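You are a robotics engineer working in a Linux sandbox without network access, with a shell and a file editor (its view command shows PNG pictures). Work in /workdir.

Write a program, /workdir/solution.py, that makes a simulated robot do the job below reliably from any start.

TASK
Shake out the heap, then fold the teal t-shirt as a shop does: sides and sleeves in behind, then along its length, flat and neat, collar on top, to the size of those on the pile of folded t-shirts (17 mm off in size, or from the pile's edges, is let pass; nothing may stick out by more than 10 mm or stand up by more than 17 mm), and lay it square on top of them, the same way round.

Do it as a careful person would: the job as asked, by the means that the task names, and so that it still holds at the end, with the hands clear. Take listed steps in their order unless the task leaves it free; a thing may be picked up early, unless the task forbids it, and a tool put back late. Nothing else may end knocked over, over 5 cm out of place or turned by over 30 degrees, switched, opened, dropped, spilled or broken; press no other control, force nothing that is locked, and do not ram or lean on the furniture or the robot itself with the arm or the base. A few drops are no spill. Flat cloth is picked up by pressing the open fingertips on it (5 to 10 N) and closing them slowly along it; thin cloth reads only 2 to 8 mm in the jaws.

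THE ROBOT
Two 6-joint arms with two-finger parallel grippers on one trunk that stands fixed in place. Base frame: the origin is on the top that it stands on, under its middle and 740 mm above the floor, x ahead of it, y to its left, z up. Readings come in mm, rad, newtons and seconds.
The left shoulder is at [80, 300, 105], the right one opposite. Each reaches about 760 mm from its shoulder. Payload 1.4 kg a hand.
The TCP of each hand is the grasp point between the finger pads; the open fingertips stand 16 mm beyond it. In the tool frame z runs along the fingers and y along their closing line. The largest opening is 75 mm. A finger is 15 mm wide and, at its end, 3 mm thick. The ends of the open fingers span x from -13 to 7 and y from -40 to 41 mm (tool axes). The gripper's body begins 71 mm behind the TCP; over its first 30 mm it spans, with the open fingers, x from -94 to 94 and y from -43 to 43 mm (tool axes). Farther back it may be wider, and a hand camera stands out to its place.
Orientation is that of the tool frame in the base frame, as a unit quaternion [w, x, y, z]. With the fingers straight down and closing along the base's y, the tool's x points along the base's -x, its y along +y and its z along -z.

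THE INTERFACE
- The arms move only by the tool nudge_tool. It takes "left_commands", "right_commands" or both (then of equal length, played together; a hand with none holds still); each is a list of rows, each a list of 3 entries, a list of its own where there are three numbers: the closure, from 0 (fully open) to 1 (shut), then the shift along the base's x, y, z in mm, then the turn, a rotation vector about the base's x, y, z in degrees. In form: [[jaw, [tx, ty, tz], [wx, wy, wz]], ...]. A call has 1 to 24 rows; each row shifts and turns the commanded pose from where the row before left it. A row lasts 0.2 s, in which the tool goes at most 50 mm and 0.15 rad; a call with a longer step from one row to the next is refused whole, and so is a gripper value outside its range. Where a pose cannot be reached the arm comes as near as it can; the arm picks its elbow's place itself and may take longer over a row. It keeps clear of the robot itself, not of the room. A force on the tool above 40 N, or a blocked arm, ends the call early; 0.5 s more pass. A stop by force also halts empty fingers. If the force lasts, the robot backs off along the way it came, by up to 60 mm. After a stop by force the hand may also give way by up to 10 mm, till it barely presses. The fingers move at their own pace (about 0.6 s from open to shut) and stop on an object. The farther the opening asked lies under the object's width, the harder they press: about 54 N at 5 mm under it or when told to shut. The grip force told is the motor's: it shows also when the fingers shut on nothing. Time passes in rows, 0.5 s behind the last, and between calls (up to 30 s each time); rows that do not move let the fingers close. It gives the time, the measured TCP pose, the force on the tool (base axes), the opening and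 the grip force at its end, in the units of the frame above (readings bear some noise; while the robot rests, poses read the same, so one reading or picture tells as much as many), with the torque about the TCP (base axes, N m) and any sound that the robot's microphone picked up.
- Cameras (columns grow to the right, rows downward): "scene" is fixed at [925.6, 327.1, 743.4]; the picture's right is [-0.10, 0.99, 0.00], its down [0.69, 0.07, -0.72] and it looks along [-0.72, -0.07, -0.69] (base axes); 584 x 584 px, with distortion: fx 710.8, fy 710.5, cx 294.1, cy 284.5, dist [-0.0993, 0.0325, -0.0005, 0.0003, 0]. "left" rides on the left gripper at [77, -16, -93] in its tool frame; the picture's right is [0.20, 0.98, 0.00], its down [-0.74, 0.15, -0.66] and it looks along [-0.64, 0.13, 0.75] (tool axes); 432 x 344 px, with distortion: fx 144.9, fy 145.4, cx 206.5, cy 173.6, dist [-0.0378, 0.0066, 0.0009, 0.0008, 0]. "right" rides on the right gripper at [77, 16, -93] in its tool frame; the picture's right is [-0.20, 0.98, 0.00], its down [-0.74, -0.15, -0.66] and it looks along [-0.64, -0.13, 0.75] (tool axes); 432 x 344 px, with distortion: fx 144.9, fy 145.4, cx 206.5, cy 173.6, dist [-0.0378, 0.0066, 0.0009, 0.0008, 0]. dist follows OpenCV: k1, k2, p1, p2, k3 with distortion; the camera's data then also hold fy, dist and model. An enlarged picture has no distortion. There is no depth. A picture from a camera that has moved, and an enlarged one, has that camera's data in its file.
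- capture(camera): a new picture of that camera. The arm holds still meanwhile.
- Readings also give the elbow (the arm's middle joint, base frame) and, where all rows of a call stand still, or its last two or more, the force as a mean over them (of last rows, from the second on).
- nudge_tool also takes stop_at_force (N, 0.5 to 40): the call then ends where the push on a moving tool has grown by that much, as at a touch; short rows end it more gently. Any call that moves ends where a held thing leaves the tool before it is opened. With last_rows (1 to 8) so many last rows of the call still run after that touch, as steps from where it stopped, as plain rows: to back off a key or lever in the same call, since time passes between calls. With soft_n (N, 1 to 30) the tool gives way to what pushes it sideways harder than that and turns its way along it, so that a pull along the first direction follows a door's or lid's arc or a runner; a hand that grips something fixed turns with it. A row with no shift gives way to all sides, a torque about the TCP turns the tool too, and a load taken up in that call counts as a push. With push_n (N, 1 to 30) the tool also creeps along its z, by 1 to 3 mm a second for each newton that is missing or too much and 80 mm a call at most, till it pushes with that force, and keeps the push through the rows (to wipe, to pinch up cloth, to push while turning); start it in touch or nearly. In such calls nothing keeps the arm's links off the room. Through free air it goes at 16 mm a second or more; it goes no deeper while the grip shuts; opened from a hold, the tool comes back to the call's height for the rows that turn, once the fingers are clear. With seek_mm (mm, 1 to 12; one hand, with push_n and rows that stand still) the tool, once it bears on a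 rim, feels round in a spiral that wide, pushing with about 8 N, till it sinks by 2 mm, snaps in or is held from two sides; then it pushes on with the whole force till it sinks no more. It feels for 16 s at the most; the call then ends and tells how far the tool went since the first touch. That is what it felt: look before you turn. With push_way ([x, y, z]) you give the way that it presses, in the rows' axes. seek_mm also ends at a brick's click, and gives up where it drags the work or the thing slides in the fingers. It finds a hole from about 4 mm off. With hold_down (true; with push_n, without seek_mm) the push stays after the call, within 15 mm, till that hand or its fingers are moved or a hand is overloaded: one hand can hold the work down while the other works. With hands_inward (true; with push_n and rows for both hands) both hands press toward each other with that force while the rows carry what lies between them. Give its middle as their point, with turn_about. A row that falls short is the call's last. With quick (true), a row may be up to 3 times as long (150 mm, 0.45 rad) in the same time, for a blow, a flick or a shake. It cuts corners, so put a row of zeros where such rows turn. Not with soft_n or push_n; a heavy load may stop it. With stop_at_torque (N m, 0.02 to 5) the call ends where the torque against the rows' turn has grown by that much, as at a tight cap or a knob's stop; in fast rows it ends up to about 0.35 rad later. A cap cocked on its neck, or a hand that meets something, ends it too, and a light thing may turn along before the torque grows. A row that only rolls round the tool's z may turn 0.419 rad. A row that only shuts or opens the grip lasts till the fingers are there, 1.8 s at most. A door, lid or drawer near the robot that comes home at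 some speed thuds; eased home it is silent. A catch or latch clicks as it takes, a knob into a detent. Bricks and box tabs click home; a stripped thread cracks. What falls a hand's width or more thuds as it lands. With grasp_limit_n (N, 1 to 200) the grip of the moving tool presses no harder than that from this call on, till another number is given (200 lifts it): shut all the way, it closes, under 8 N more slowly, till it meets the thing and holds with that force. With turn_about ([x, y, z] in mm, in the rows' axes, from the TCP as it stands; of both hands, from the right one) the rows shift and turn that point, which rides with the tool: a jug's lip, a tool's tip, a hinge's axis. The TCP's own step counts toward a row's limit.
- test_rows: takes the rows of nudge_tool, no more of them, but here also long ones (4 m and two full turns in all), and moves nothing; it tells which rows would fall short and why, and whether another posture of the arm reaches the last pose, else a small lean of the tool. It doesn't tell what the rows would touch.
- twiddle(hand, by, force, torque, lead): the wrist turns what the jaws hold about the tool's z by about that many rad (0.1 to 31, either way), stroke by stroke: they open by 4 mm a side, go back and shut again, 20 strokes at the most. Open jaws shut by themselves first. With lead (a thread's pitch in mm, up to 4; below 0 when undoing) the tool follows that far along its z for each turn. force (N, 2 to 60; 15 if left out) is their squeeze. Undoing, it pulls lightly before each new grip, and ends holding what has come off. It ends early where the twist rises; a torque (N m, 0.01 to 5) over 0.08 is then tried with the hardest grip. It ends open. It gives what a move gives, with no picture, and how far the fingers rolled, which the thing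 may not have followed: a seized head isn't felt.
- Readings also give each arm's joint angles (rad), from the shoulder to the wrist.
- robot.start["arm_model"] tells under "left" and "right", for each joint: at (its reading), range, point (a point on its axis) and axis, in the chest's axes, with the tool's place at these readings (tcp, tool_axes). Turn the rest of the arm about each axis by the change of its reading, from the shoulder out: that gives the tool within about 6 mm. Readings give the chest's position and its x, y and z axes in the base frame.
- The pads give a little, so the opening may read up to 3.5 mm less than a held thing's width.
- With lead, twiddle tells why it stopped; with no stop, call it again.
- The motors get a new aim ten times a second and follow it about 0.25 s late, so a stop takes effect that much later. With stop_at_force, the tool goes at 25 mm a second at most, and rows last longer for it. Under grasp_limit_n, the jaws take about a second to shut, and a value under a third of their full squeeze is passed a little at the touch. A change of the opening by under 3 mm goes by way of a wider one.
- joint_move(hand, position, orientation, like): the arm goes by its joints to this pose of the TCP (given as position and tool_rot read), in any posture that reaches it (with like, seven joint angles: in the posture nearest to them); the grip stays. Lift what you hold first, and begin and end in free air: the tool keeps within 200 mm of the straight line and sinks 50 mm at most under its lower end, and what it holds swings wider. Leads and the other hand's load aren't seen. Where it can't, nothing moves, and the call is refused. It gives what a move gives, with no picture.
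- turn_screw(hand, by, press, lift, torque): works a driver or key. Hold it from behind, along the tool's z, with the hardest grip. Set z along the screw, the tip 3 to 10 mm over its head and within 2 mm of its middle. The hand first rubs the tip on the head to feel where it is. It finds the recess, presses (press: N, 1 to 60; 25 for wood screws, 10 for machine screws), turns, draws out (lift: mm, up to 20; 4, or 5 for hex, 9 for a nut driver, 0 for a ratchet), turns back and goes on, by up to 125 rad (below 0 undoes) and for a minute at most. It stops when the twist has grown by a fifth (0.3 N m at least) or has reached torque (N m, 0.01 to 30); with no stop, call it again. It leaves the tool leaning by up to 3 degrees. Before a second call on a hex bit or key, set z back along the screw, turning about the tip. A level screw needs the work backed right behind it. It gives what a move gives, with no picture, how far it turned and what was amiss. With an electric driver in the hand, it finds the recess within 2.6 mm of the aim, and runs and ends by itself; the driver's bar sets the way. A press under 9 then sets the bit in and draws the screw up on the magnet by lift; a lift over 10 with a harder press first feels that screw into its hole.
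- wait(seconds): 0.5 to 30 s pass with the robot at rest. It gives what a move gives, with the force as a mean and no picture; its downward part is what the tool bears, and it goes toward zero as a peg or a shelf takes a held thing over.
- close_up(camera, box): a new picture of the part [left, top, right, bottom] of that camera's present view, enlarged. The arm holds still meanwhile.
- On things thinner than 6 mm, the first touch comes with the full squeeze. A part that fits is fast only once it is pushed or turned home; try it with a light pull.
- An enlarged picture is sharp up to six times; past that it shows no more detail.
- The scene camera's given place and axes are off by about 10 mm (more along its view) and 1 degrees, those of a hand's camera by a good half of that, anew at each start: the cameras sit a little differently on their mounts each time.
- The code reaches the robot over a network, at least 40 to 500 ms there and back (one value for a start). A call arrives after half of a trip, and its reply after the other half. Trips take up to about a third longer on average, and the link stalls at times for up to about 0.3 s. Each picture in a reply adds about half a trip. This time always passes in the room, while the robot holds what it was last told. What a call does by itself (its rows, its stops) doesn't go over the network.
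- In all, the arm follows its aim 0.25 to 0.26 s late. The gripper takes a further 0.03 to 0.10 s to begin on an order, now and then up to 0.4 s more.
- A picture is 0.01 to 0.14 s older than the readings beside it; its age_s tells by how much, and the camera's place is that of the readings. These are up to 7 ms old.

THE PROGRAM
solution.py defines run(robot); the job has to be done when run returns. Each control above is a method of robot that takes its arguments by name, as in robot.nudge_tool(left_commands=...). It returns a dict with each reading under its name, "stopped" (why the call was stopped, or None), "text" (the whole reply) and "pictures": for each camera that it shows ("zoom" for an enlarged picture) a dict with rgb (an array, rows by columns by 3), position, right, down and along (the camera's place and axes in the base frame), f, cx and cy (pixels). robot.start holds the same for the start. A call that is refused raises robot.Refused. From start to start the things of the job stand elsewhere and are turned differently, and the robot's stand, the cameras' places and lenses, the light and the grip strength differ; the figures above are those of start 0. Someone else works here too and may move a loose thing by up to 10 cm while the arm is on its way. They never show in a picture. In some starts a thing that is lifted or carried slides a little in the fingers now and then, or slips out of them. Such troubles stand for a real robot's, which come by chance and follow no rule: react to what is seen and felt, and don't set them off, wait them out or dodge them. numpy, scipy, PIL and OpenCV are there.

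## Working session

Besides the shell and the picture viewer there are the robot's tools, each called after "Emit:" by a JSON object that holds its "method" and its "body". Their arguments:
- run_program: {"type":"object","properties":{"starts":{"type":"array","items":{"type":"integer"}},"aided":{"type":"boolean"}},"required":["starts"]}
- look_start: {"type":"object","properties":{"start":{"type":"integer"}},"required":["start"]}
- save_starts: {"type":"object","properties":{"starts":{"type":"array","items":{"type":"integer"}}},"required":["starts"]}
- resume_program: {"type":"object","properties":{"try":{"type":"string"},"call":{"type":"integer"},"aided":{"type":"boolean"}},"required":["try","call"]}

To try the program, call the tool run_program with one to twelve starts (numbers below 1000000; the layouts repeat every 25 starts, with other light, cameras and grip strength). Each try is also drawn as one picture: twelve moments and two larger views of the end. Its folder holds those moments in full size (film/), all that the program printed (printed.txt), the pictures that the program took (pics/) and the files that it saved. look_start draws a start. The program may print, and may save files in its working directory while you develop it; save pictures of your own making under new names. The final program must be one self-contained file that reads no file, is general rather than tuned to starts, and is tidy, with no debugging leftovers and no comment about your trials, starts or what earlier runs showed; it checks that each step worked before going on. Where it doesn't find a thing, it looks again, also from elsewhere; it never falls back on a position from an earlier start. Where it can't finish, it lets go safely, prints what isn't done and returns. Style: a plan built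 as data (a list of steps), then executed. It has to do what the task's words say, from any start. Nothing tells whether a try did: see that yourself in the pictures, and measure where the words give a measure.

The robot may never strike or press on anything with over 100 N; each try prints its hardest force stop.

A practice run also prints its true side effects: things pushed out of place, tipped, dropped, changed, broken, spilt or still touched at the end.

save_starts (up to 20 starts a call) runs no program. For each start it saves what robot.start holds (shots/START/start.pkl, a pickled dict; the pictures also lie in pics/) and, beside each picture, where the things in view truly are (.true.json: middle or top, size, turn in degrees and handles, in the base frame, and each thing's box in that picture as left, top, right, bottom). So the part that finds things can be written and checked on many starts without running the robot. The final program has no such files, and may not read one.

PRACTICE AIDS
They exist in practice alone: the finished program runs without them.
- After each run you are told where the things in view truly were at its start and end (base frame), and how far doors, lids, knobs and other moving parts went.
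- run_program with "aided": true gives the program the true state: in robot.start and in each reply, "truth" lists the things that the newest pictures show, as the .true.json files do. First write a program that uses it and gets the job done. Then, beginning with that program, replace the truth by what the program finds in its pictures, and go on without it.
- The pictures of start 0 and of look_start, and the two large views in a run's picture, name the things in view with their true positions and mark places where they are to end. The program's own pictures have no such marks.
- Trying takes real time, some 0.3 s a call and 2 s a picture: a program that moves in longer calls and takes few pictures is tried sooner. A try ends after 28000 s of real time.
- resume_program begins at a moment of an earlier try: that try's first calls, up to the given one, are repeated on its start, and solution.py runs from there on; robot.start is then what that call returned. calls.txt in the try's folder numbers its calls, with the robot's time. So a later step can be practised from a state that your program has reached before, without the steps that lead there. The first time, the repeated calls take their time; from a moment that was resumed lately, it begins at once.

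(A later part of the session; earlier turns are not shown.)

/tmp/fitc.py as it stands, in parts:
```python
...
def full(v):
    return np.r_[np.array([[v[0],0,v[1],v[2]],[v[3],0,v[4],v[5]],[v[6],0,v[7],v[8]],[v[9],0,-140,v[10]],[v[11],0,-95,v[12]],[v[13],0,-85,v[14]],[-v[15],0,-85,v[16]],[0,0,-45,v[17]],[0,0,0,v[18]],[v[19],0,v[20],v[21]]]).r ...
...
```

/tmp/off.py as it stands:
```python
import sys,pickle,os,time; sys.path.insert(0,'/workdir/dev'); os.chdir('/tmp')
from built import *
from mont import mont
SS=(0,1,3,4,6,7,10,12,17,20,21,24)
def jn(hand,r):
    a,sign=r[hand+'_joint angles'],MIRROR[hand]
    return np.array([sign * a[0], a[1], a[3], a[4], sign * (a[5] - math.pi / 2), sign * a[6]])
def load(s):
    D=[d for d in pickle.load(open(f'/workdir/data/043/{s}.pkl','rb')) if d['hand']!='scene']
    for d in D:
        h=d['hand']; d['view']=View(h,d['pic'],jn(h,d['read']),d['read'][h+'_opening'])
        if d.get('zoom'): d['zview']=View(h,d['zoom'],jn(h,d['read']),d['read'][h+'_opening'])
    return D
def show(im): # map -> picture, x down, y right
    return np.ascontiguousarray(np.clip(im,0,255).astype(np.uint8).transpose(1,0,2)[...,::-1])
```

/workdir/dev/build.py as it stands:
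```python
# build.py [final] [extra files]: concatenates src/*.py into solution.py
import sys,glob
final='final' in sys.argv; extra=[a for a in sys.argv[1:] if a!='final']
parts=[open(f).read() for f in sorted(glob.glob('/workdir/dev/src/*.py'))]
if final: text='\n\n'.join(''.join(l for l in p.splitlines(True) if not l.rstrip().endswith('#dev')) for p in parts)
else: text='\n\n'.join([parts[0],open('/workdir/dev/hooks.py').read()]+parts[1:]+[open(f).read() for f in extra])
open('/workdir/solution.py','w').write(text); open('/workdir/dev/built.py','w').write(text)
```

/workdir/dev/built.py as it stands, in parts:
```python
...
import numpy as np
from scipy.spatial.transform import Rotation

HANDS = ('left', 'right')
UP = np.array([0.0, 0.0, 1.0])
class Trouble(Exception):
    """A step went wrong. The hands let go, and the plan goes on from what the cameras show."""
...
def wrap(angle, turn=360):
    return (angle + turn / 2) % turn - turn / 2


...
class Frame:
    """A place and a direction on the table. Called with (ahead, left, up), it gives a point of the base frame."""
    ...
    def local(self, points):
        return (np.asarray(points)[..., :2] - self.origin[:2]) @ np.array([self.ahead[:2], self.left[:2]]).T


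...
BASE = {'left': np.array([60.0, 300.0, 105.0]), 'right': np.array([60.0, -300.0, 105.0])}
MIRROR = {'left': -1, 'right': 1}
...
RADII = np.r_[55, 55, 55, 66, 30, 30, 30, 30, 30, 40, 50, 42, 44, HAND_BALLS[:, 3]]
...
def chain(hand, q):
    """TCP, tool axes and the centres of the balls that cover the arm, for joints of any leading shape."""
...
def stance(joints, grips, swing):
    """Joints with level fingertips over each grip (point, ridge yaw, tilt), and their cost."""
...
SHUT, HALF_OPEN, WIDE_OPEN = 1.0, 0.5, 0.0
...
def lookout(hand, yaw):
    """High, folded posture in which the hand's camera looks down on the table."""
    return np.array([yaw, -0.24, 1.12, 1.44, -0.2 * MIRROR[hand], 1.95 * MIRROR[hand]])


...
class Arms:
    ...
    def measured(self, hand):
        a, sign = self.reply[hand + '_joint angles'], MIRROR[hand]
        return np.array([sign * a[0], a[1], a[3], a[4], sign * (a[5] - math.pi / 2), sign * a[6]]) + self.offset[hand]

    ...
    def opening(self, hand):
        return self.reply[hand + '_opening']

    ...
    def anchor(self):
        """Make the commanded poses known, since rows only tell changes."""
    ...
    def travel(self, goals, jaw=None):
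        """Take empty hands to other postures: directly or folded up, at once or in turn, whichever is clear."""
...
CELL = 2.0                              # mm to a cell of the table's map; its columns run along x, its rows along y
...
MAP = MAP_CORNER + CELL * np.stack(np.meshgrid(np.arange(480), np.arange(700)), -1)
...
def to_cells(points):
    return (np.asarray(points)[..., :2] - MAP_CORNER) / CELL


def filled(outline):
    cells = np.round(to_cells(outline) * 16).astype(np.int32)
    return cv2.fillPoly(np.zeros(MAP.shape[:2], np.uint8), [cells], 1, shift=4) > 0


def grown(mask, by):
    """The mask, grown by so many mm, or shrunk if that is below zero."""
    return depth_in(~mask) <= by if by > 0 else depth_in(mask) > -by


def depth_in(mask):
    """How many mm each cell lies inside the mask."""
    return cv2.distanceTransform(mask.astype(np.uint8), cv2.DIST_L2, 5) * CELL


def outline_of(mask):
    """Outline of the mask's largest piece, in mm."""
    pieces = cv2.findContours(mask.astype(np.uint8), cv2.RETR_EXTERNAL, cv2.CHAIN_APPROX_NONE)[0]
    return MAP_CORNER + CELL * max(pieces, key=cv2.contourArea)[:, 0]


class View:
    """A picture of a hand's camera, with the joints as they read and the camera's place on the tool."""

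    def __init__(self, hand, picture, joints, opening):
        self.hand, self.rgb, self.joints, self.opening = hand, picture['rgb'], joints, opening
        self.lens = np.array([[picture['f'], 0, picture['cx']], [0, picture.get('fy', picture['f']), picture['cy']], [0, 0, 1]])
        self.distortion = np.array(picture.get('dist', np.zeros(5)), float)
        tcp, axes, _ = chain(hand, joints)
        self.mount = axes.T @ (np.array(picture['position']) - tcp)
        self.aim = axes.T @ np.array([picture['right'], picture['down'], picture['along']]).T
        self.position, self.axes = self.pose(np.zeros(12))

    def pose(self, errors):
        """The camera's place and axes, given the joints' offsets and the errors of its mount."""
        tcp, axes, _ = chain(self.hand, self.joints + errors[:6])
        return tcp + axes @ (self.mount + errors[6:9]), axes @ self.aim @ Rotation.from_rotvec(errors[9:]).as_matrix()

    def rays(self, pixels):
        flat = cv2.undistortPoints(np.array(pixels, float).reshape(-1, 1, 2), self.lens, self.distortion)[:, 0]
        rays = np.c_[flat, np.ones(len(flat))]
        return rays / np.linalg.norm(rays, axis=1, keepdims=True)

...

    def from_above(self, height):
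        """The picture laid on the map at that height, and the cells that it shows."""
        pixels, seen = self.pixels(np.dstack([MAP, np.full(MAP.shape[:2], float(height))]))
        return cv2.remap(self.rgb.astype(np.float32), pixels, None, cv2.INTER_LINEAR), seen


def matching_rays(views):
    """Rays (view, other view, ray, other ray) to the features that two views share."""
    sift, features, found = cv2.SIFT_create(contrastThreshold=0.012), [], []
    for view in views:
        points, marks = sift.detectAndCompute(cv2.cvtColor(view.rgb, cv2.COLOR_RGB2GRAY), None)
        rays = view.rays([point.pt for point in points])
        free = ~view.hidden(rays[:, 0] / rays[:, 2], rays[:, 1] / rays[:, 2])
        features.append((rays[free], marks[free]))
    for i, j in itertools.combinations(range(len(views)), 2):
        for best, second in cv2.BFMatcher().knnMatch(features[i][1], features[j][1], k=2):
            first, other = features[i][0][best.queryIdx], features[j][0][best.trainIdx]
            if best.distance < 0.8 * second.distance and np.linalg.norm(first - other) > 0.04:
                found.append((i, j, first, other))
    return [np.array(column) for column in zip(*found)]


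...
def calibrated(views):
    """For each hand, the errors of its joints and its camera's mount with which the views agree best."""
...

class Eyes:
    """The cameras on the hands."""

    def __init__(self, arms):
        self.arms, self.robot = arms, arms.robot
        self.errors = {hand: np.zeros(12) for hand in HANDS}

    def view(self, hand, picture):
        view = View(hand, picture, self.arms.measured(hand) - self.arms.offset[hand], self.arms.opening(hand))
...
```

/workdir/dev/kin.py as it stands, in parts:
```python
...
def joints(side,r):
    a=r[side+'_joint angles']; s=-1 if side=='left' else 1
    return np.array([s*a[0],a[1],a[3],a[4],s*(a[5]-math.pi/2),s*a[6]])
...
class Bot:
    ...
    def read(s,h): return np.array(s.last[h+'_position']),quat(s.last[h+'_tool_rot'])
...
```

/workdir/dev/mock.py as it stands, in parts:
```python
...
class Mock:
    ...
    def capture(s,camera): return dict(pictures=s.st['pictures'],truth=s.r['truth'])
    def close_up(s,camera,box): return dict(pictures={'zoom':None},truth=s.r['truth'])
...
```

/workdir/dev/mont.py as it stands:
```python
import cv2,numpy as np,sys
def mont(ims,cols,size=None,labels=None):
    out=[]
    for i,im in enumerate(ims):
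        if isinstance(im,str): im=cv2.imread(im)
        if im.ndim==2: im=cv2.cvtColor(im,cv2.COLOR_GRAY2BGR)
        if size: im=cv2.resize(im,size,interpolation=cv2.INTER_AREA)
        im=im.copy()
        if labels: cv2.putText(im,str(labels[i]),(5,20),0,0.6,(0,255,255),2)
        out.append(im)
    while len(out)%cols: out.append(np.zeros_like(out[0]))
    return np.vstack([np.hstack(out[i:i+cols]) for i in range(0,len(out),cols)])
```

View /workdir/dev/m1.png

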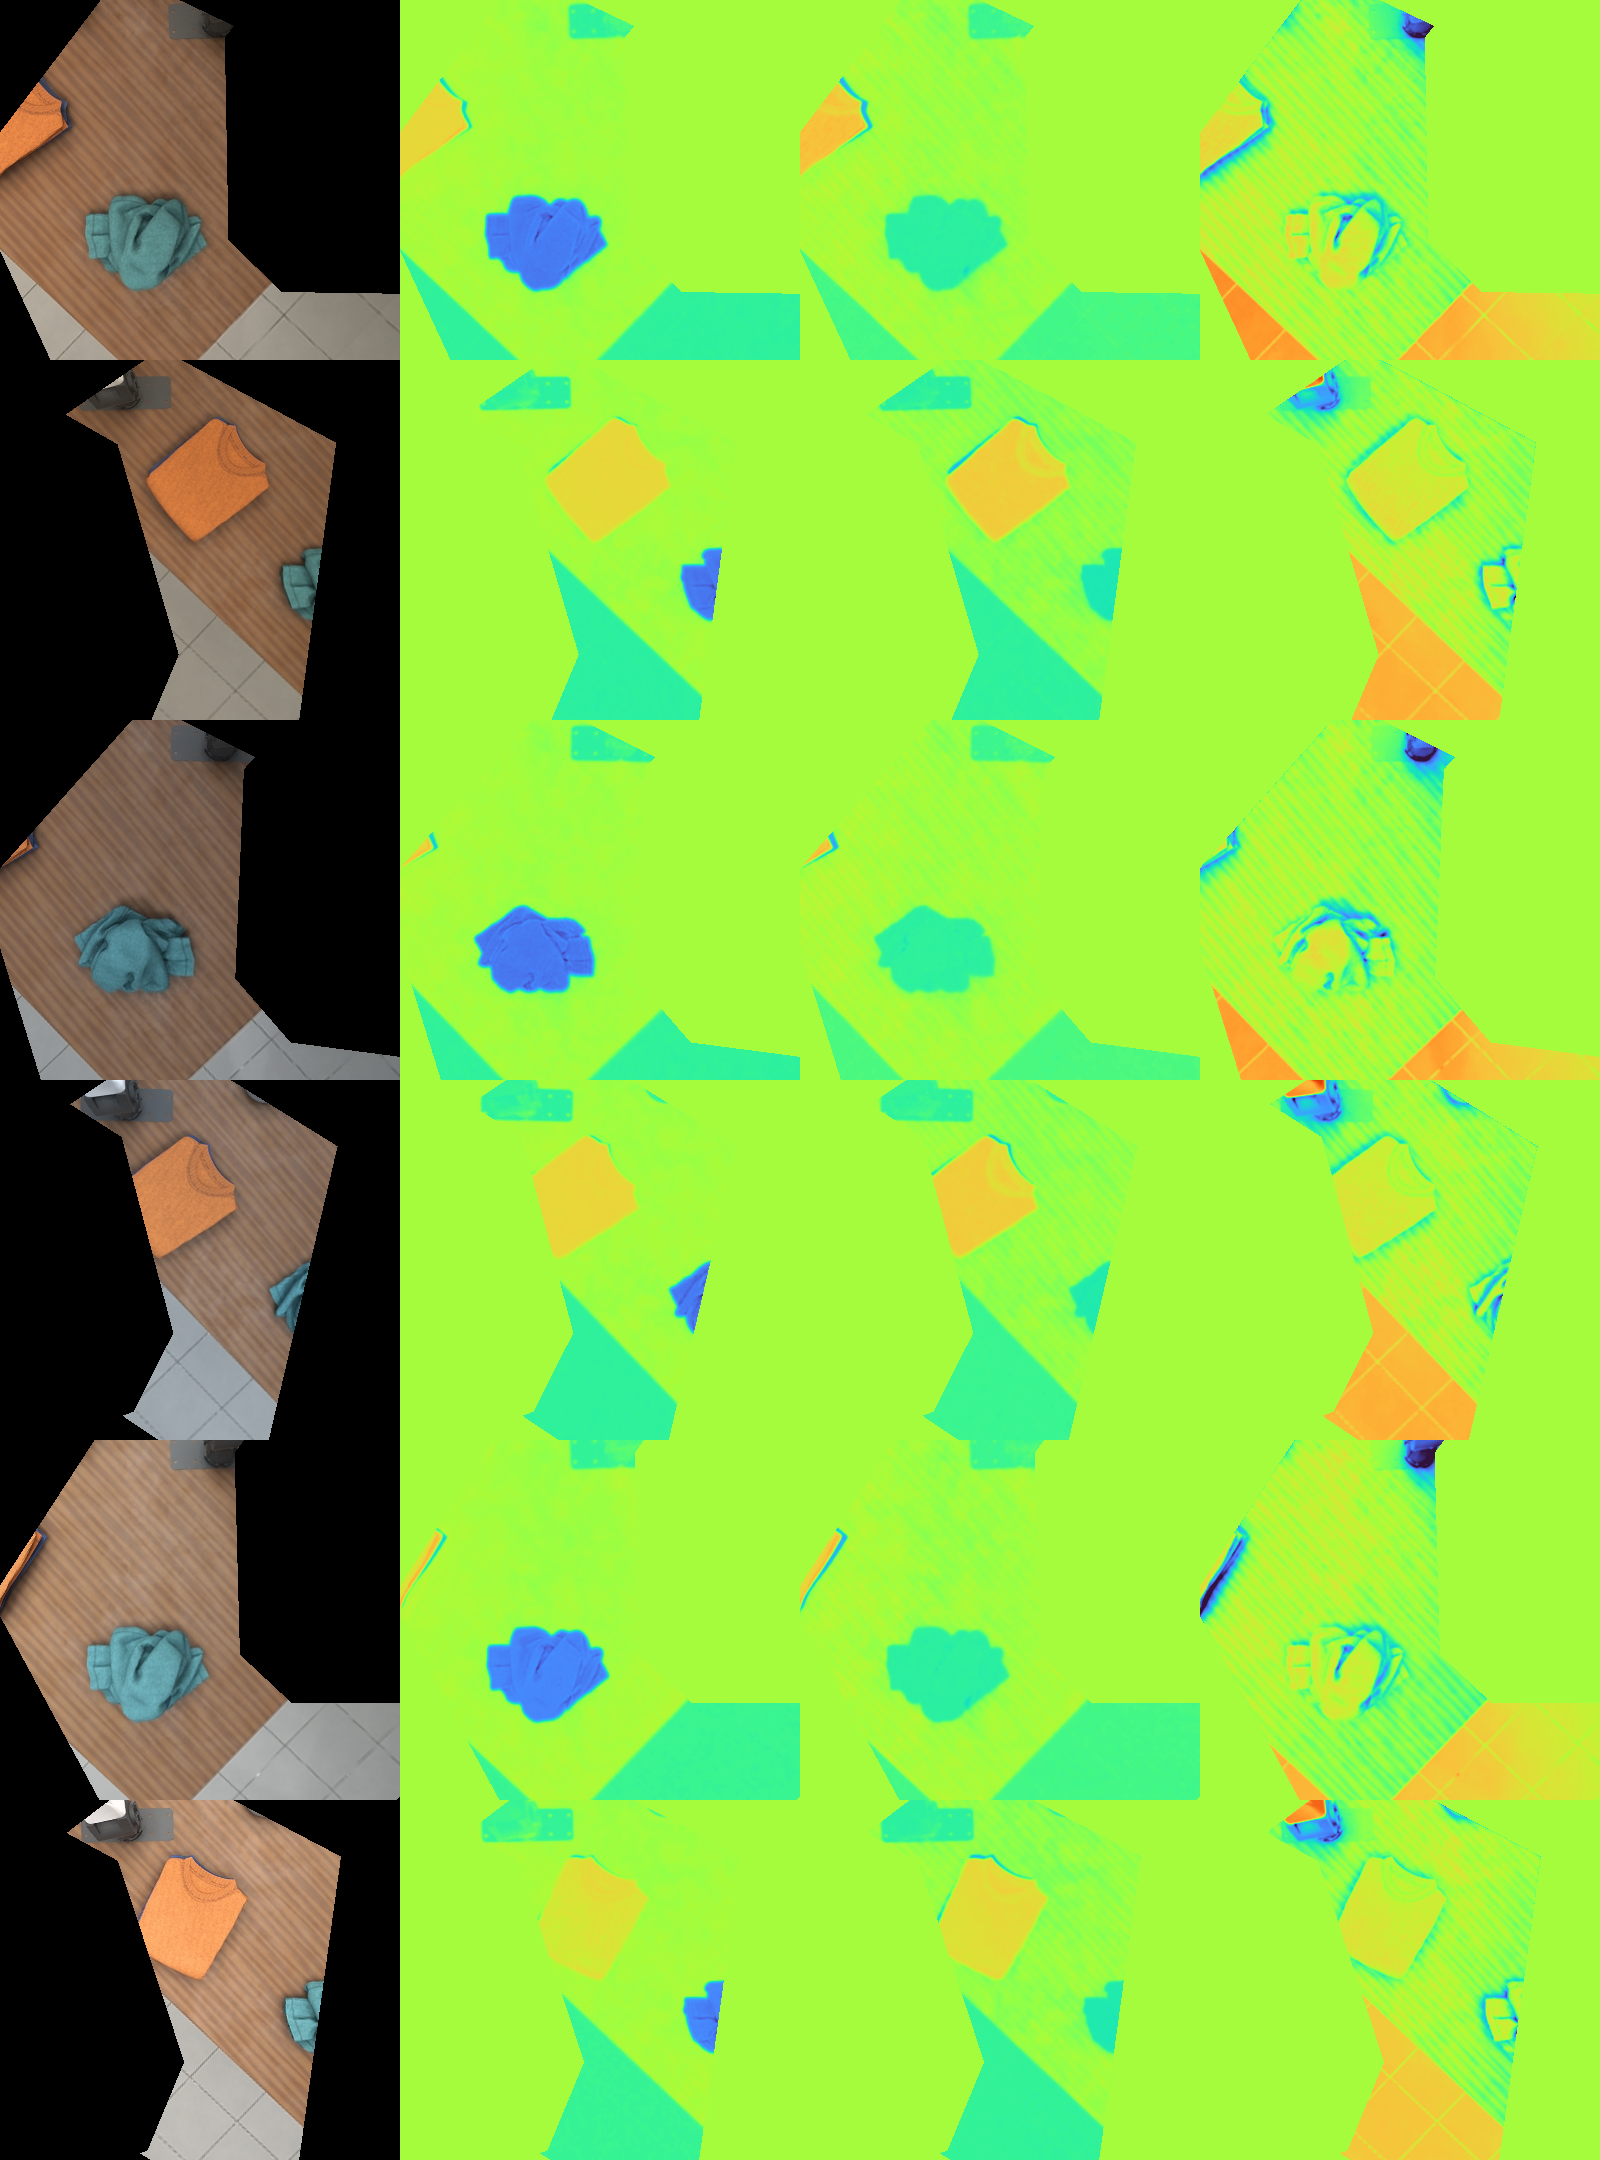

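View /workdir/dev/m2.png

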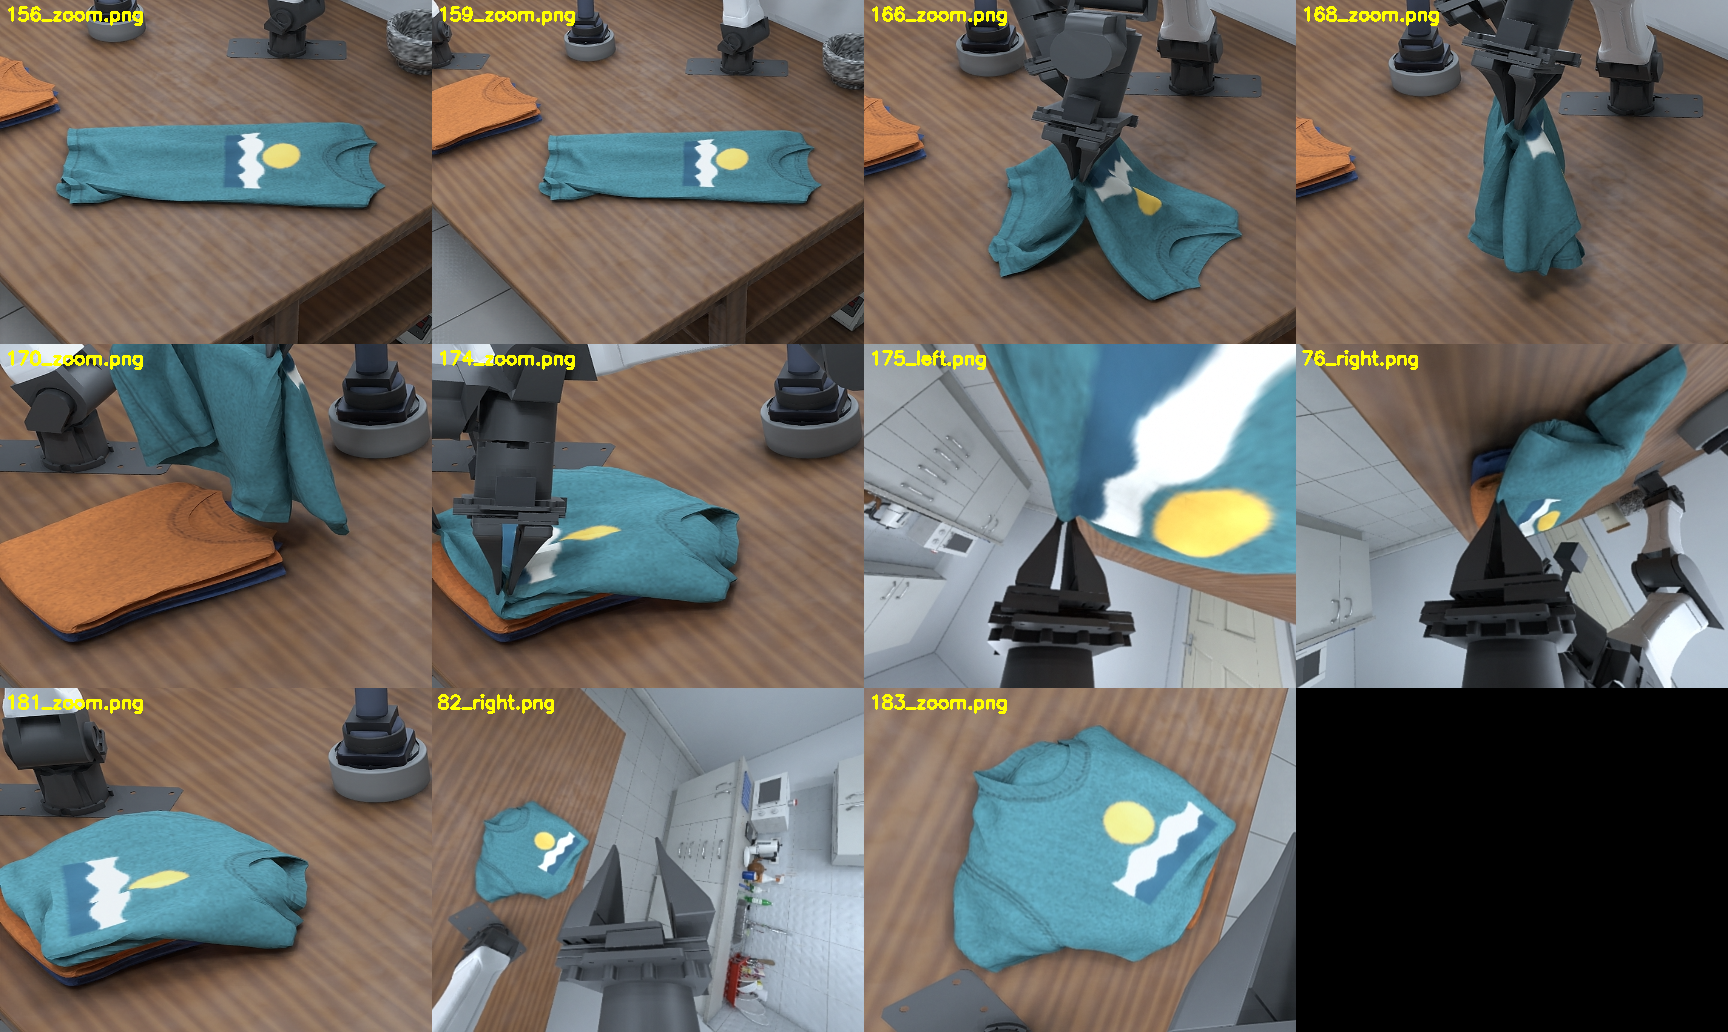

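```bash
cd /workdir; python - <<'E'
import re
p='dev/src/c_eyes.py'; s=open(p).read()
a=s.index("class View:"); b=s.index("    def pose(self, errors):")
s=s[:a]+'''class View:
    """A picture of a hand's camera, with the joints as they read and the camera's place on the tool."""

    def __init__(self, hand, picture, joints, opening):
        self.hand, self.rgb, self.joints, self.opening = hand, picture['rgb'], joints, opening
        self.lens = np.array([[picture['f'], 0, picture['cx']], [0, picture.get('fy', picture['f']), picture['cy']], [0, 0, 1]])
        self.distortion = np.array(picture.get('dist', np.zeros(5)), float)
        tcp, axes, _ = chain(hand, joints)
        self.mount = axes.T @ (np.array(picture['position']) - tcp)
        self.aim = axes.T @ np.array([picture['right'], picture['down'], picture['along']]).T
        self.position, self.axes = self.pose(np.zeros(12))
        self.balls = []                 # of the arms, where they may hide the table

'''+s[b:]
a=s.index("    def from_above(self, height):"); b=s.index("def matching_rays")
s=s[:a]+'''    def from_above(self, height):
        """The logarithm of the picture, laid on the map at that height, and the cells that it shows."""
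        pixels, seen = self.pixels(np.dstack([MAP, np.full(MAP.shape[:2], float(height))]))
        rays = np.dstack([MAP, np.full(MAP.shape[:2], float(height))])[seen] - self.position
        rays /= np.linalg.norm(rays, axis=1, keepdims=True)
        clear = np.ones(len(rays), bool)
        for centre, radius in self.balls:
            toward = centre - self.position
            clear &= rays @ toward < math.sqrt(max(0, toward @ toward - radius ** 2))
        seen[seen] = clear
        rgb = cv2.remap(self.rgb.astype(np.float32), pixels, None, cv2.INTER_LINEAR)
        return np.log(cv2.GaussianBlur(rgb, (0, 0), 0.7) + 8), seen


'''+s[b:]
a=s.index("class Eyes:")
s=s[:a]+'''def wood_of(views):
    """Logarithm of the table top's colour: the commonest warm one within reach."""
    samples = []
    for view in views:
        tone, seen = view.from_above(0)
        tone = tone[seen & (np.linalg.norm(MAP - [400, 0], axis=-1) < 300)]
        samples.append(tone[tone[:, 0] > tone[:, 1] + 0.12])
    return np.median(np.concatenate(samples), 0)


class Eyes:
    """The cameras on the hands."""

    def __init__(self, arms):
        self.arms, self.robot = arms, arms.robot
        self.errors = {hand: np.zeros(12) for hand in HANDS}
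        self.wood = {}

    def view(self, hand, picture):
        arms = self.arms
        view = View(hand, picture, arms.measured(hand) - arms.offset[hand], arms.opening(hand))
        view.position, view.axes = view.pose(self.errors[hand])
        for arm in HANDS:
            balls = list(zip(chain(arm, arms.measured(arm))[2], RADII))
            view.balls += [(BASE[arm] - 40 * UP, 70)] + (balls[:10] if arm == hand else balls)
        return view

    def look(self, hand):
        return self.view(hand, self.robot.capture(camera=hand)['pictures'][hand])

    def look_closely(self, view, points):
        """An enlarged picture of the part of a view that holds the points."""
        pixels, size = view.pixels(points)[0], np.array(view.rgb.shape[1::-1])
        low = np.clip(pixels.min(0), 0, size - 40)
        high = np.clip(pixels.max(0), low + 39, size)
        reply = self.robot.close_up(camera=view.hand, box=[int(edge) for edge in (*low, *high)])
        return self.view(view.hand, reply['pictures']['zoom'])

    def colours(self, views, height):
        """For each view and cell at that height, how much redder, yellower and lighter than the wood; NaN if unseen."""
        maps = []
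        for view in views:
            tone, seen = view.from_above(height)
            red, green, blue = np.moveaxis(np.where(seen[..., None], tone - self.wood[view.hand], np.nan), -1, 0)
            maps.append([red - green, green - blue, green])
        return np.moveaxis(np.array(maps), 1, 0)

    def calibrate(self):
        """Look around from several postures and work out how the joints and the cameras are off. Gives the views."""
        arms = self.arms
        views = [self.look(hand) for hand in HANDS]
        arms.anchor()
        for yaws in ((-0.65, -0.25), (-0.2, 0.2), (0.25, 0.65)):
            arms.travel({hand: lookout(hand, yaw) for hand, yaw in zip(HANDS, yaws)}, SHUT)
            views += [self.look(hand) for hand in HANDS]
        working = {hand: (np.array([330.0, -130.0 * MIRROR[hand], 150.0]), 25 * MIRROR[hand], 10) for hand in HANDS}
        arms.travel(stance(arms.joints, working, 30)[0])
        views += [self.look(hand) for hand in HANDS]
        self.errors = calibrated(views)
        for view in views:
            view.position, view.axes = view.pose(self.errors[view.hand])
        for hand in HANDS:
            arms.offset[hand] = self.errors[hand][:6]
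            arms.joints[hand] = arms.joints[hand] + arms.offset[hand]
            self.wood[hand] = wood_of([view for view in views if view.hand == hand])
        return views[2:8]
'''
s=s.replace('''def outline_of(mask):''','''def agreed(shown, seen):
    """The cells that show something in every view that sees them."""
    return (shown | ~seen).all(0) & seen.any(0)


def outline_of(mask):''')
open(p,'w').write(s)
E
cat > dev/src/d_things.py <<'E'
# ------------------------------------------------------------------ the things on the table

def signed_depth(mask):
    """How many mm each cell lies inside the mask's edge; below zero outside it."""
    return np.where(mask, depth_in(mask) - CELL / 2, CELL / 2 - depth_in(~mask))


def sample(field, points):
    """A map's values at points of any leading shape."""
    cells = np.moveaxis(to_cells(points), -1, 0)
    return map_coordinates(field.astype(np.float32), cells[::-1].reshape(2, -1), order=1, mode='nearest').reshape(cells.shape[1:])


def free_top(eyes, views):
    """The part of the table that is bare, or has only the shirt on it."""
    red, yellow, _ = eyes.colours(views, 0)
    bare = ((np.abs(red) < 0.12) & (np.abs(yellow) < 0.14)) | ((red < -0.5) & (yellow > -0.5))
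    top = grown(grown(2 * bare.sum(0) > np.isfinite(red).sum(0), 24), -36)
    return grown(filled(outline_of(top)), 12)


def box_of(mask, angle):
    """Middle, length and width of the mask along about that direction, from its straight sides."""
    points = outline_of(mask)
    for _ in range(3):
        frame = Frame(points.mean(0), angle)
        along, across = frame.local(points).T
        middle = np.abs(along - (along.min() + along.max()) / 2) < 0.36 * np.ptp(along)
        sides = [middle & (sign * across > 0) for sign in (1, -1)]
        angle += math.degrees(np.mean([np.polyfit(along[side], across[side], 1)[0] for side in sides]))
    left, right = (np.median(across[side]) for side in sides)
    back, front = np.percentile(along, [4, 99.5])
    return Frame(frame((back + front) / 2, (left + right) / 2), angle), front - back + CELL, left - right + CELL


class Pile:
    """The folded shirts: height, size, and a frame in their middle that points to the collar."""

    def __init__(self, eyes, views, height=None):
        def orange(z):
            red, yellow, _ = eyes.colours(views, z)
            return (red + yellow > 0.26) & (red > 0.1), np.isfinite(red)

        def agreement(z):
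            shown, seen = orange(z)
            both = (seen.sum(0) > 1) & near
            return (agreed(shown, seen) & both).sum() / (1 + (shown.any(0) & both).sum())

        near = grown(agreed(*orange(height or 40)), -20)
        if near.sum() * CELL ** 2 < 8000:
            raise Trouble('the pile is not in sight')
        near = grown(filled(outline_of(near)), 80)
        self.height = height or max(range(24, 68, 4), key=agreement)
        self.mask = filled(outline_of(agreed(*orange(self.height)) & near))
        _, (first, second), angle = cv2.minAreaRect(outline_of(self.mask).astype(np.float32))
        angle += 90 * (second > first)
        frame, length, width = box_of(self.mask, angle)
        ends = frame.local(MAP[self.mask])
        ends = ends[np.abs(ends[:, 0]) > length / 2 - 14, 0]
        self.frame, self.length, self.width = box_of(self.mask, frame.angle + 180 * (np.sign(ends).sum() > 0))


class Cloth:
    """The teal shirt as the views show it from above."""

    def __init__(self, eyes, views, height):
        red, yellow, light = eyes.colours(views, height)
        seen = np.isfinite(red)
        teal = agreed((red < -0.36) & (yellow > -0.5), seen) & grown(agreed((red < -0.5) & (yellow > -0.5), seen), 6)
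        if grown(teal, -6).sum() * CELL ** 2 < 4000:
            raise Trouble('the shirt is not in sight')
        whole = outline_of(grown(grown(teal, -4), 24))
        hull = grown(filled(cv2.convexHull(whole.astype(np.float32))[:, 0]), -24)
        sunny = (yellow > 0.3) & (red < 0.02)
        printed = agreed((red < -0.2) | sunny, seen) & hull
        self.outline = outline_of(grown(grown(teal | printed, -3), 3) & grown(hull, 12))
        self.mask = filled(self.outline)
        self.depth = signed_depth(self.mask)
        self.area, self.middle = self.mask.sum() * CELL ** 2, MAP[self.mask].mean(0)
        self.whole = not (grown(self.mask, 8) & ~seen.any(0)).any()
        sun = sunny.any(0) & self.mask
        self.sun = MAP[sun].mean(0) if sun.sum() * CELL ** 2 > 400 else None
E
sed -i 's/^from scipy.spatial.transform import Rotation/from scipy.ndimage import map_coordinates\nfrom scipy.spatial.transform import Rotation/' dev/src/a_model.py
python dev/build.py; cat > /tmp/g4.py <<'E'
from off import *
E=pickle.load(open('/tmp/E.pkl','rb')); ims=[]
for s in SS:
    D=load(s); eyes=Eyes.__new__(Eyes); eyes.errors=E[s]
    for d in D:
        for k in('view','zview'):
            if k in d:
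                v=d[k]; v.position,v.axes=v.pose(E[s][v.hand])
                for arm in HANDS:
                    balls=list(zip(chain(arm,jn(arm,d['read'])+E[s][arm][:6])[2],RADII)); v.balls+=[(BASE[arm]-40*UP,70)]+(balls[:10] if arm==v.hand else balls)
    V=[D[i]['view'] for i in(0,1,3,4,6,7)]; t=time.time()
    eyes.wood={h:wood_of([v for v in V if v.hand==h]) for h in HANDS}
    top=free_top(eyes,V); p=Pile(eyes,V); t1=time.time()-t
    p2=Pile(eyes,[D[i]['zview'] for i in(3,4,7)],p.height) if s!=24 else p
    c=Cloth(eyes,[D[i]['zview'] for i in(0,5)] if s!=24 else V,4)
    tr=next(t for d in D for t in d['truth'] if 'orange' in t['name'])
    print(s,round(t1,1),p.height,*[(q.frame.origin[:2].round().tolist(),round(wrap(q.frame.angle),1),round(q.length),round(q.width)) for q in(p,p2)],{k:tr[k] for k in tr if k!='name' and k!='corners'},round(c.area),c.whole)
    im=np.nan_to_num(np.nanmedian([np.where(seen[...,None],np.exp(t),np.nan) for t,seen in(v.from_above(0) for v in V)],0)).astype(np.uint8)
    for m,col in((top,(255,255,0)),(p2.mask,(0,255,0)),(c.mask,(255,0,0))): cv2.drawContours(im,cv2.findContours(m.astype(np.uint8),cv2.RETR_LIST,cv2.CHAIN_APPROX_NONE)[0],-1,col,1)
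    ims.append(cv2.resize(show(im),None,fx=.7,fy=.7,interpolation=cv2.INTER_AREA))
cv2.imwrite('/workdir/dev/m1.png',mont(ims,3,None,[str(s) for s in SS]))
E
cd /tmp; python -W ignore g4.py; python - <<'E'
import sys; sys.path.insert(0,'/workdir/dev')
from built import *
for h in HANDS:
    for y in(-.65,-.25,0,.25,.45,.65):
        tcp,R,_=chain(h,lookout(h,y)); print(h,y,tcp.round(),(tcp+R@[77,16*MIRROR[h],-93]).round())
E
```

```text
0 3.8 32 ([261.0, -123.0], np.float64(129.3), 211, 170) ([259.0, -123.0], np.float64(129.3), 215, 172) {'centre': [248.0, -123.0, 31.0], 'size': [189.0, 229.0, 21.0], 'yaw': 37.0, 'tilt': 0, 'foot_top_z': [21.0, 42.0]} 31620 True
1 3.8 32 ([255.0, -190.0], np.float64(124.6), 217, 173) ([254.0, -190.0], np.float64(124.4), 219, 175) {'centre': [254.0, -185.0, 31.0], 'size': [189.0, 229.0, 21.0], 'yaw': 35.0, 'tilt': 0, 'foot_top_z': [21.0, 42.0]} 29484 True
3 4.1 28 ([251.0, -197.0], np.float64(132.2), 216, 172) ([252.0, -198.0], np.float64(132.3), 220, 175) {'centre': [255.0, -192.0, 31.0], 'size': [189.0, 229.0, 21.0], 'yaw': 42.0, 'tilt': 0, 'foot_top_z': [21.0, 42.0]} 31892 True
left -0.65 [243.  68. 420.] [179.  60. 523.]
left -0.25 [319. 158. 420.] [263. 125. 523.]
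left 0 [346. 227. 420.] [300. 181. 523.]
left 0.25 [356. 300. 420.] [322. 244. 523.]
left 0.45 [350. 358. 420.] [328. 297. 523.]
left 0.65 [332. 415. 420.] [323. 350. 523.]
right -0.65 [ 332. -415.  420.] [ 323. -350.  523.]
right -0.25 [ 356. -300.  420.] [ 322. -244.  523.]
right 0 [ 346. -227.  420.] [ 300. -181.  523.]
right 0.25 [ 319. -158.  420.] [ 263. -125.  523.]
right 0.45 [ 286. -109.  420.] [224. -88. 523.]
right 0.65 [243. -68. 420.] [179. -60. 523.]Traceback (most recent call last):
  File "/tmp/g4.py", line 14, in <module>
    p2=Pile(eyes,[D[i]['zview'] for i in(3,4,7)],p.height) if s!=24 else p
       ~~~~^^^^^^^^^^^^^^^^^^^^^^^^^^^^^^^^^^^^^^^^^^^^^^^
  File "/workdir/dev/built.py", line 710, in __init__
    raise Trouble('the pile is not in sight')
built.Trouble: the pile is not in sight
```

View /workdir/dev/m1.png

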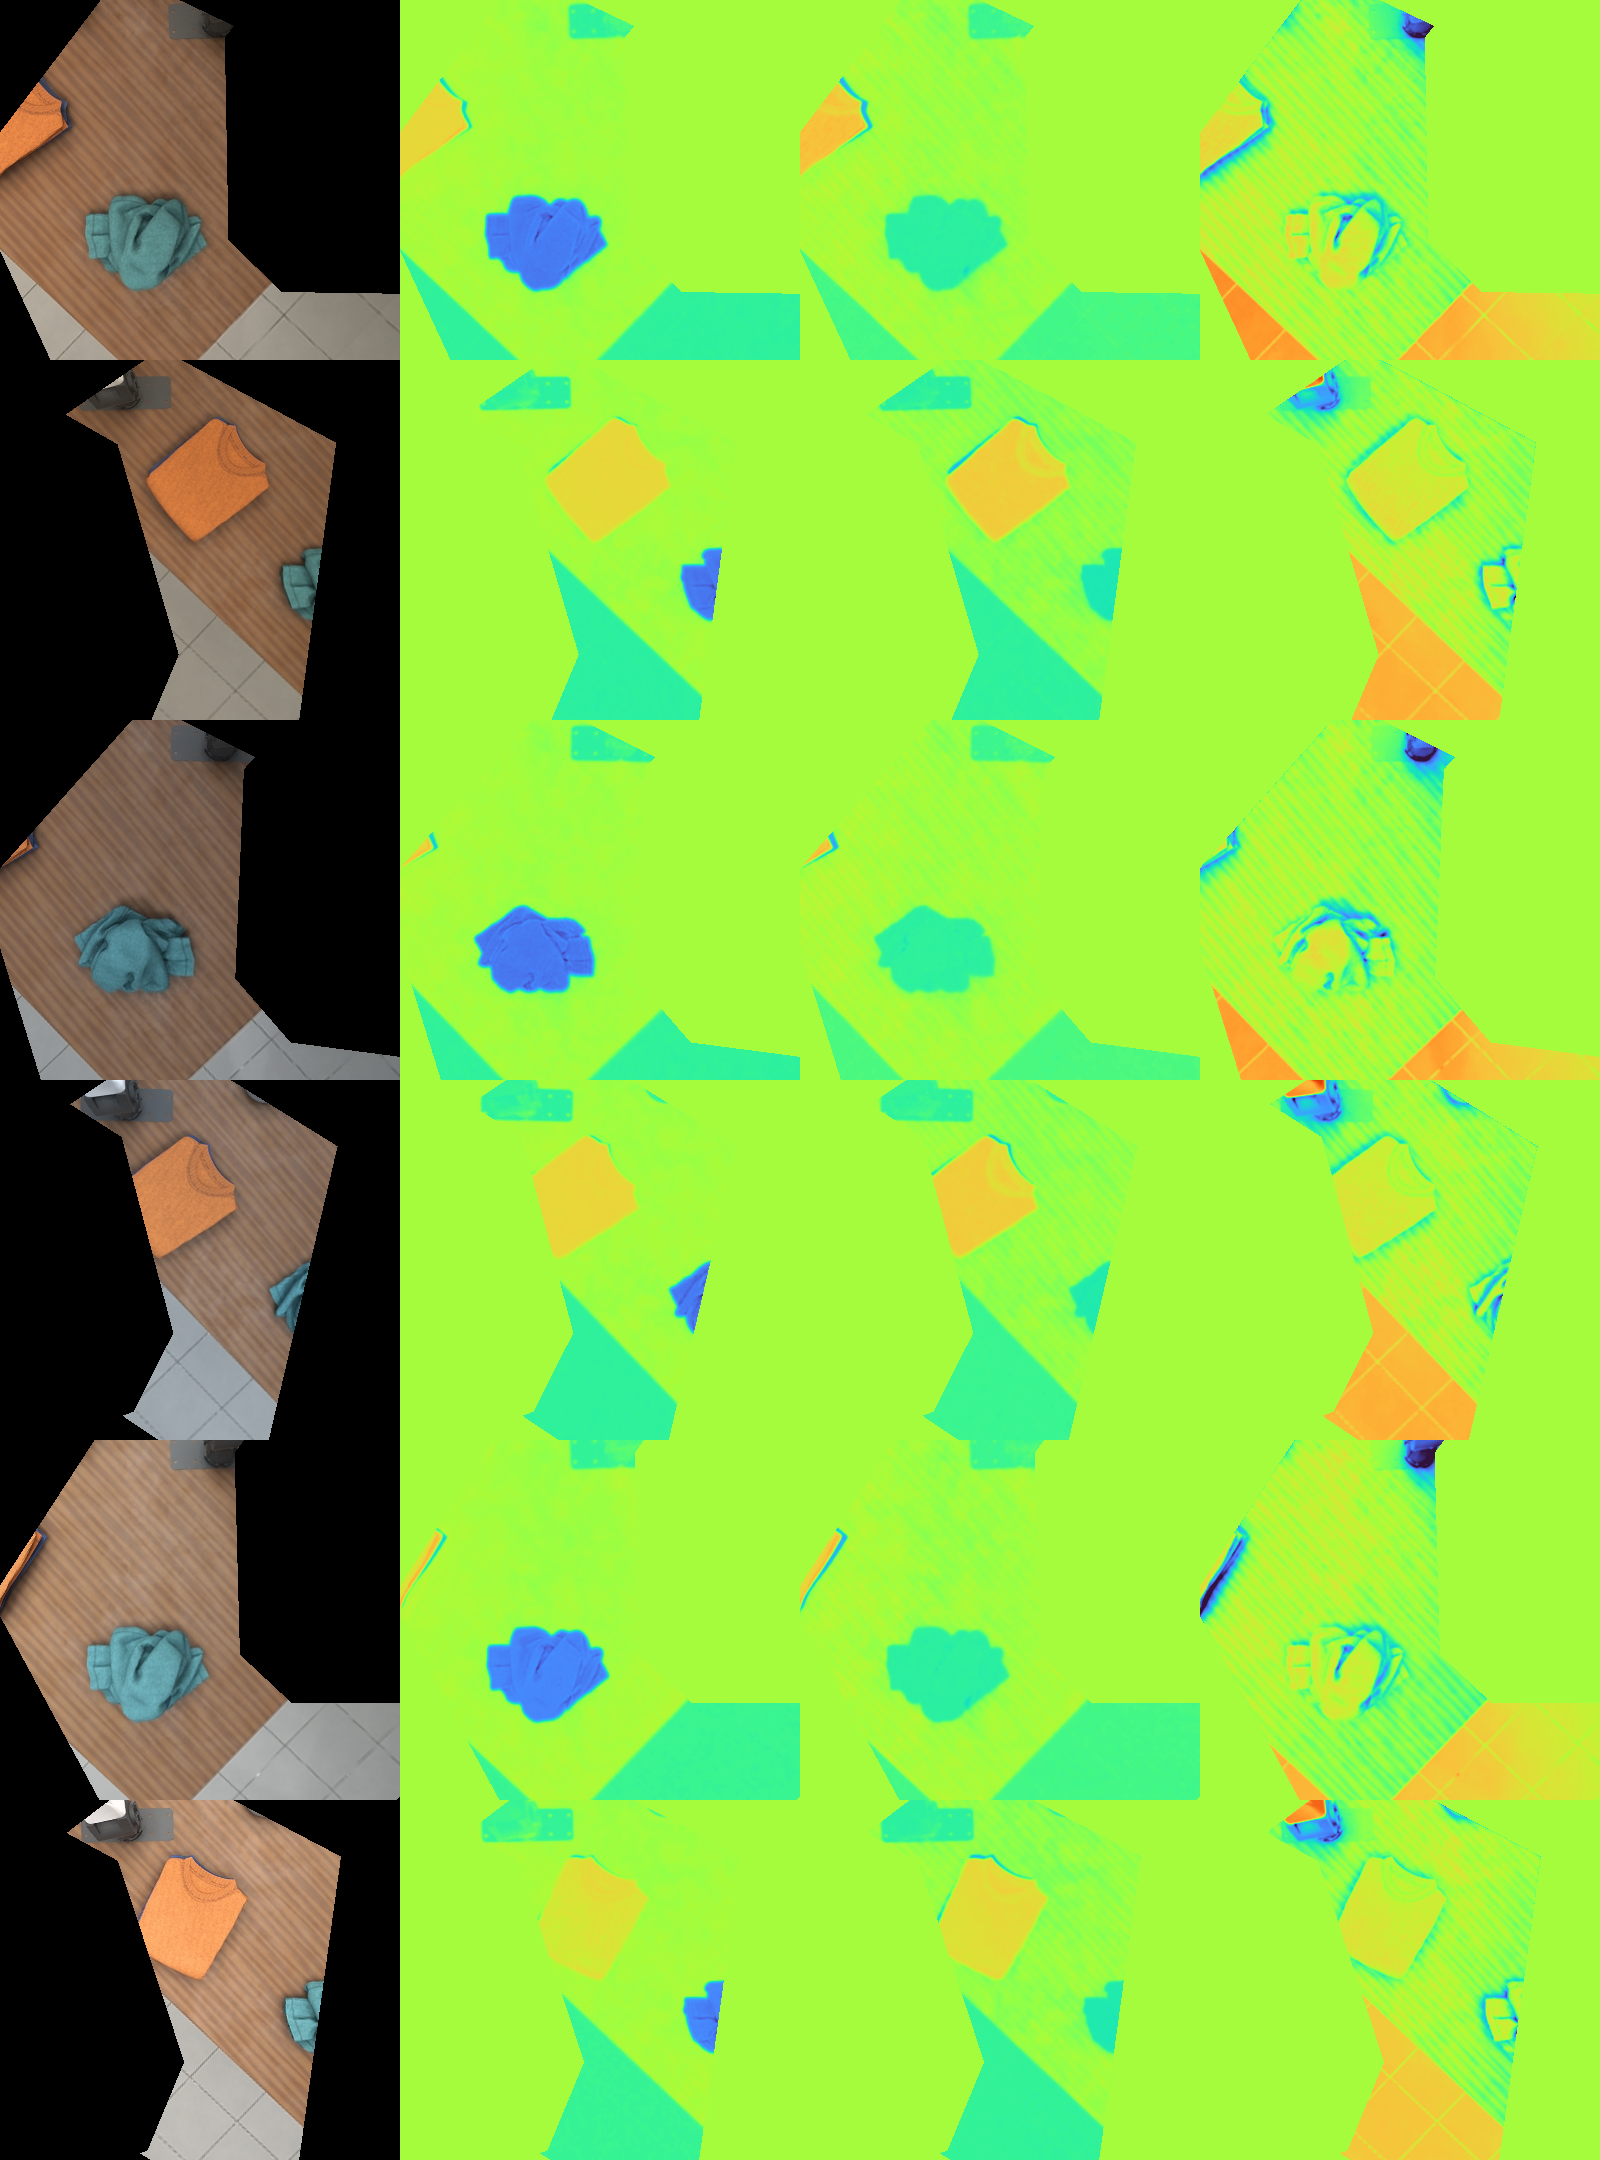

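```bash
cd /workdir; python - <<'E'
p='dev/src/d_things.py'; s=open(p).read()
a=s.index("class Pile:"); b=s.index("        _, (first, second), angle")
s=s[:a]+'''class Pile:
    """The folded shirts: the height of the top one's edge, its size, and a frame in its middle that points to the collar."""

    def __init__(self, eyes, views, height=None):
        def warmth(z):
            red, yellow, _ = eyes.colours(views, z)
            return red + yellow

        def agreement(z):
            shown = warmth(z) / half
            both = near & (np.isfinite(shown).sum(0) > 1)
            return (agreed(shown > 1, np.isfinite(shown)) & both).sum() / (1 + ((shown > 1).any(0) & both).sum())

        warm = warmth(height or 30)
        core = grown(2 * (warm > 0.22).sum(0) > np.isfinite(warm).sum(0), -24)
        if core.sum() * CELL ** 2 < 6000:
            raise Trouble('the pile is not in sight')
        core = filled(outline_of(core))
        near = grown(core, 70)
        half = np.array([np.nanmedian(np.r_[each[core], 0.5]) for each in warm])[:, None, None] / 2
        self.height = height or max(range(20, 56, 4), key=agreement)
        warm = warmth(self.height)
        self.mask = filled(outline_of(agreed(warm > half, np.isfinite(warm)) & near))
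'''+s[b:]
open(p,'w').write(s)
E
python dev/build.py; cd /tmp; python -W ignore g4.py | sed 's/np.float64//g'
```

```text
0 3.5 32 ([261.0, -123.0], (129.4), 213, 172) ([259.0, -123.0], (129.1), 217, 173) {'centre': [248.0, -123.0, 31.0], 'size': [189.0, 229.0, 21.0], 'yaw': 37.0, 'tilt': 0, 'foot_top_z': [21.0, 42.0]} 31620 True
1 3.5 32 ([255.0, -190.0], (124.7), 218, 174) ([254.0, -189.0], (124.5), 220, 176) {'centre': [254.0, -185.0, 31.0], 'size': [189.0, 229.0, 21.0], 'yaw': 35.0, 'tilt': 0, 'foot_top_z': [21.0, 42.0]} 29484 True
3 3.3 28 ([251.0, -197.0], (132.2), 217, 173) ([252.0, -198.0], (132.3), 220, 176) {'centre': [255.0, -192.0, 31.0], 'size': [189.0, 229.0, 21.0], 'yaw': 42.0, 'tilt': 0, 'foot_top_z': [21.0, 42.0]} 31892 True
4 3.4 36 ([256.0, -163.0], (153.2), 215, 171) ([254.0, -164.0], (152.7), 216, 174) {'centre': [257.0, -171.0, 31.0], 'size': [189.0, 229.0, 21.0], 'yaw': 60.0, 'tilt': 0, 'foot_top_z': [21.0, 42.0]} 31504 True
6 3.5 24 ([268.0, -198.0], (139.9), 223, 178) ([266.0, -198.0], (138.7), 224, 183) {'centre': [267.0, -187.0, 31.0], 'size': [189.0, 229.0, 21.0], 'yaw': 50.0, 'tilt': 0, 'foot_top_z': [21.0, 42.0]} 32124 True
7 3.3 36 ([212.0, -104.0], (148.2), 213, 172) ([211.0, -105.0], (148.0), 216, 174) {'centre': [211.0, -103.0, 31.0], 'size': [189.0, 229.0, 21.0], 'yaw': 57.0, 'tilt': 0, 'foot_top_z': [21.0, 42.0]} 29544 True
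10 3.2 32 ([262.0, -131.0], (145.4), 215, 173) ([261.0, -131.0], (145.1), 217, 174) {'centre': [256.0, -133.0, 31.0], 'size': [189.0, 229.0, 21.0], 'yaw': 53.0, 'tilt': 0, 'foot_top_z': [21.0, 42.0]} 31896 True
12 3.2 32 ([208.0, -91.0], (138.6), 214, 172) ([207.0, -91.0], (138.8), 217, 174) {'centre': [208.0, -90.0, 31.0], 'size': [189.0, 229.0, 21.0], 'yaw': 48.0, 'tilt': 0, 'foot_top_z': [21.0, 42.0]} 31484 True
17 3.4 28 ([244.0, -123.0], (108.2), 216, 173) ([242.0, -122.0], (107.4), 218, 175) {'centre': [242.0, -122.0, 31.0], 'size': [189.0, 229.0, 21.0], 'yaw': 15.0, 'tilt': 0, 'foot_top_z': [21.0, 42.0]} 31336 True
20 3.4 36 ([268.0, -182.0], (137.7), 212, 172) ([265.0, -184.0], (136.6), 216, 175) {'centre': [255.0, -186.0, 31.0], 'size': [189.0, 229.0, 21.0], 'yaw': 45.0, 'tilt': 0, 'foot_top_z': [21.0, 42.0]} 29164 True
21 3.2 28 ([220.0, -87.0], (138.6), 219, 174) ([219.0, -87.0], (138.5), 220, 176) {'centre': [211.0, -88.0, 31.0], 'size': [189.0, 229.0, 21.0], 'yaw': 47.0, 'tilt': 0, 'foot_top_z': [21.0, 42.0]} 29884 True
24 3.3 40 ([245.0, 188.0], (6.5), 212, 172) ([245.0, 188.0], (6.5), 212, 172) {'centre': [244.0, 195.0, 31.0], 'size': [189.0, 229.0, 21.0], 'yaw': -83.0, 'tilt': 0, 'foot_top_z': [21.0, 42.0]} 28016 True
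```

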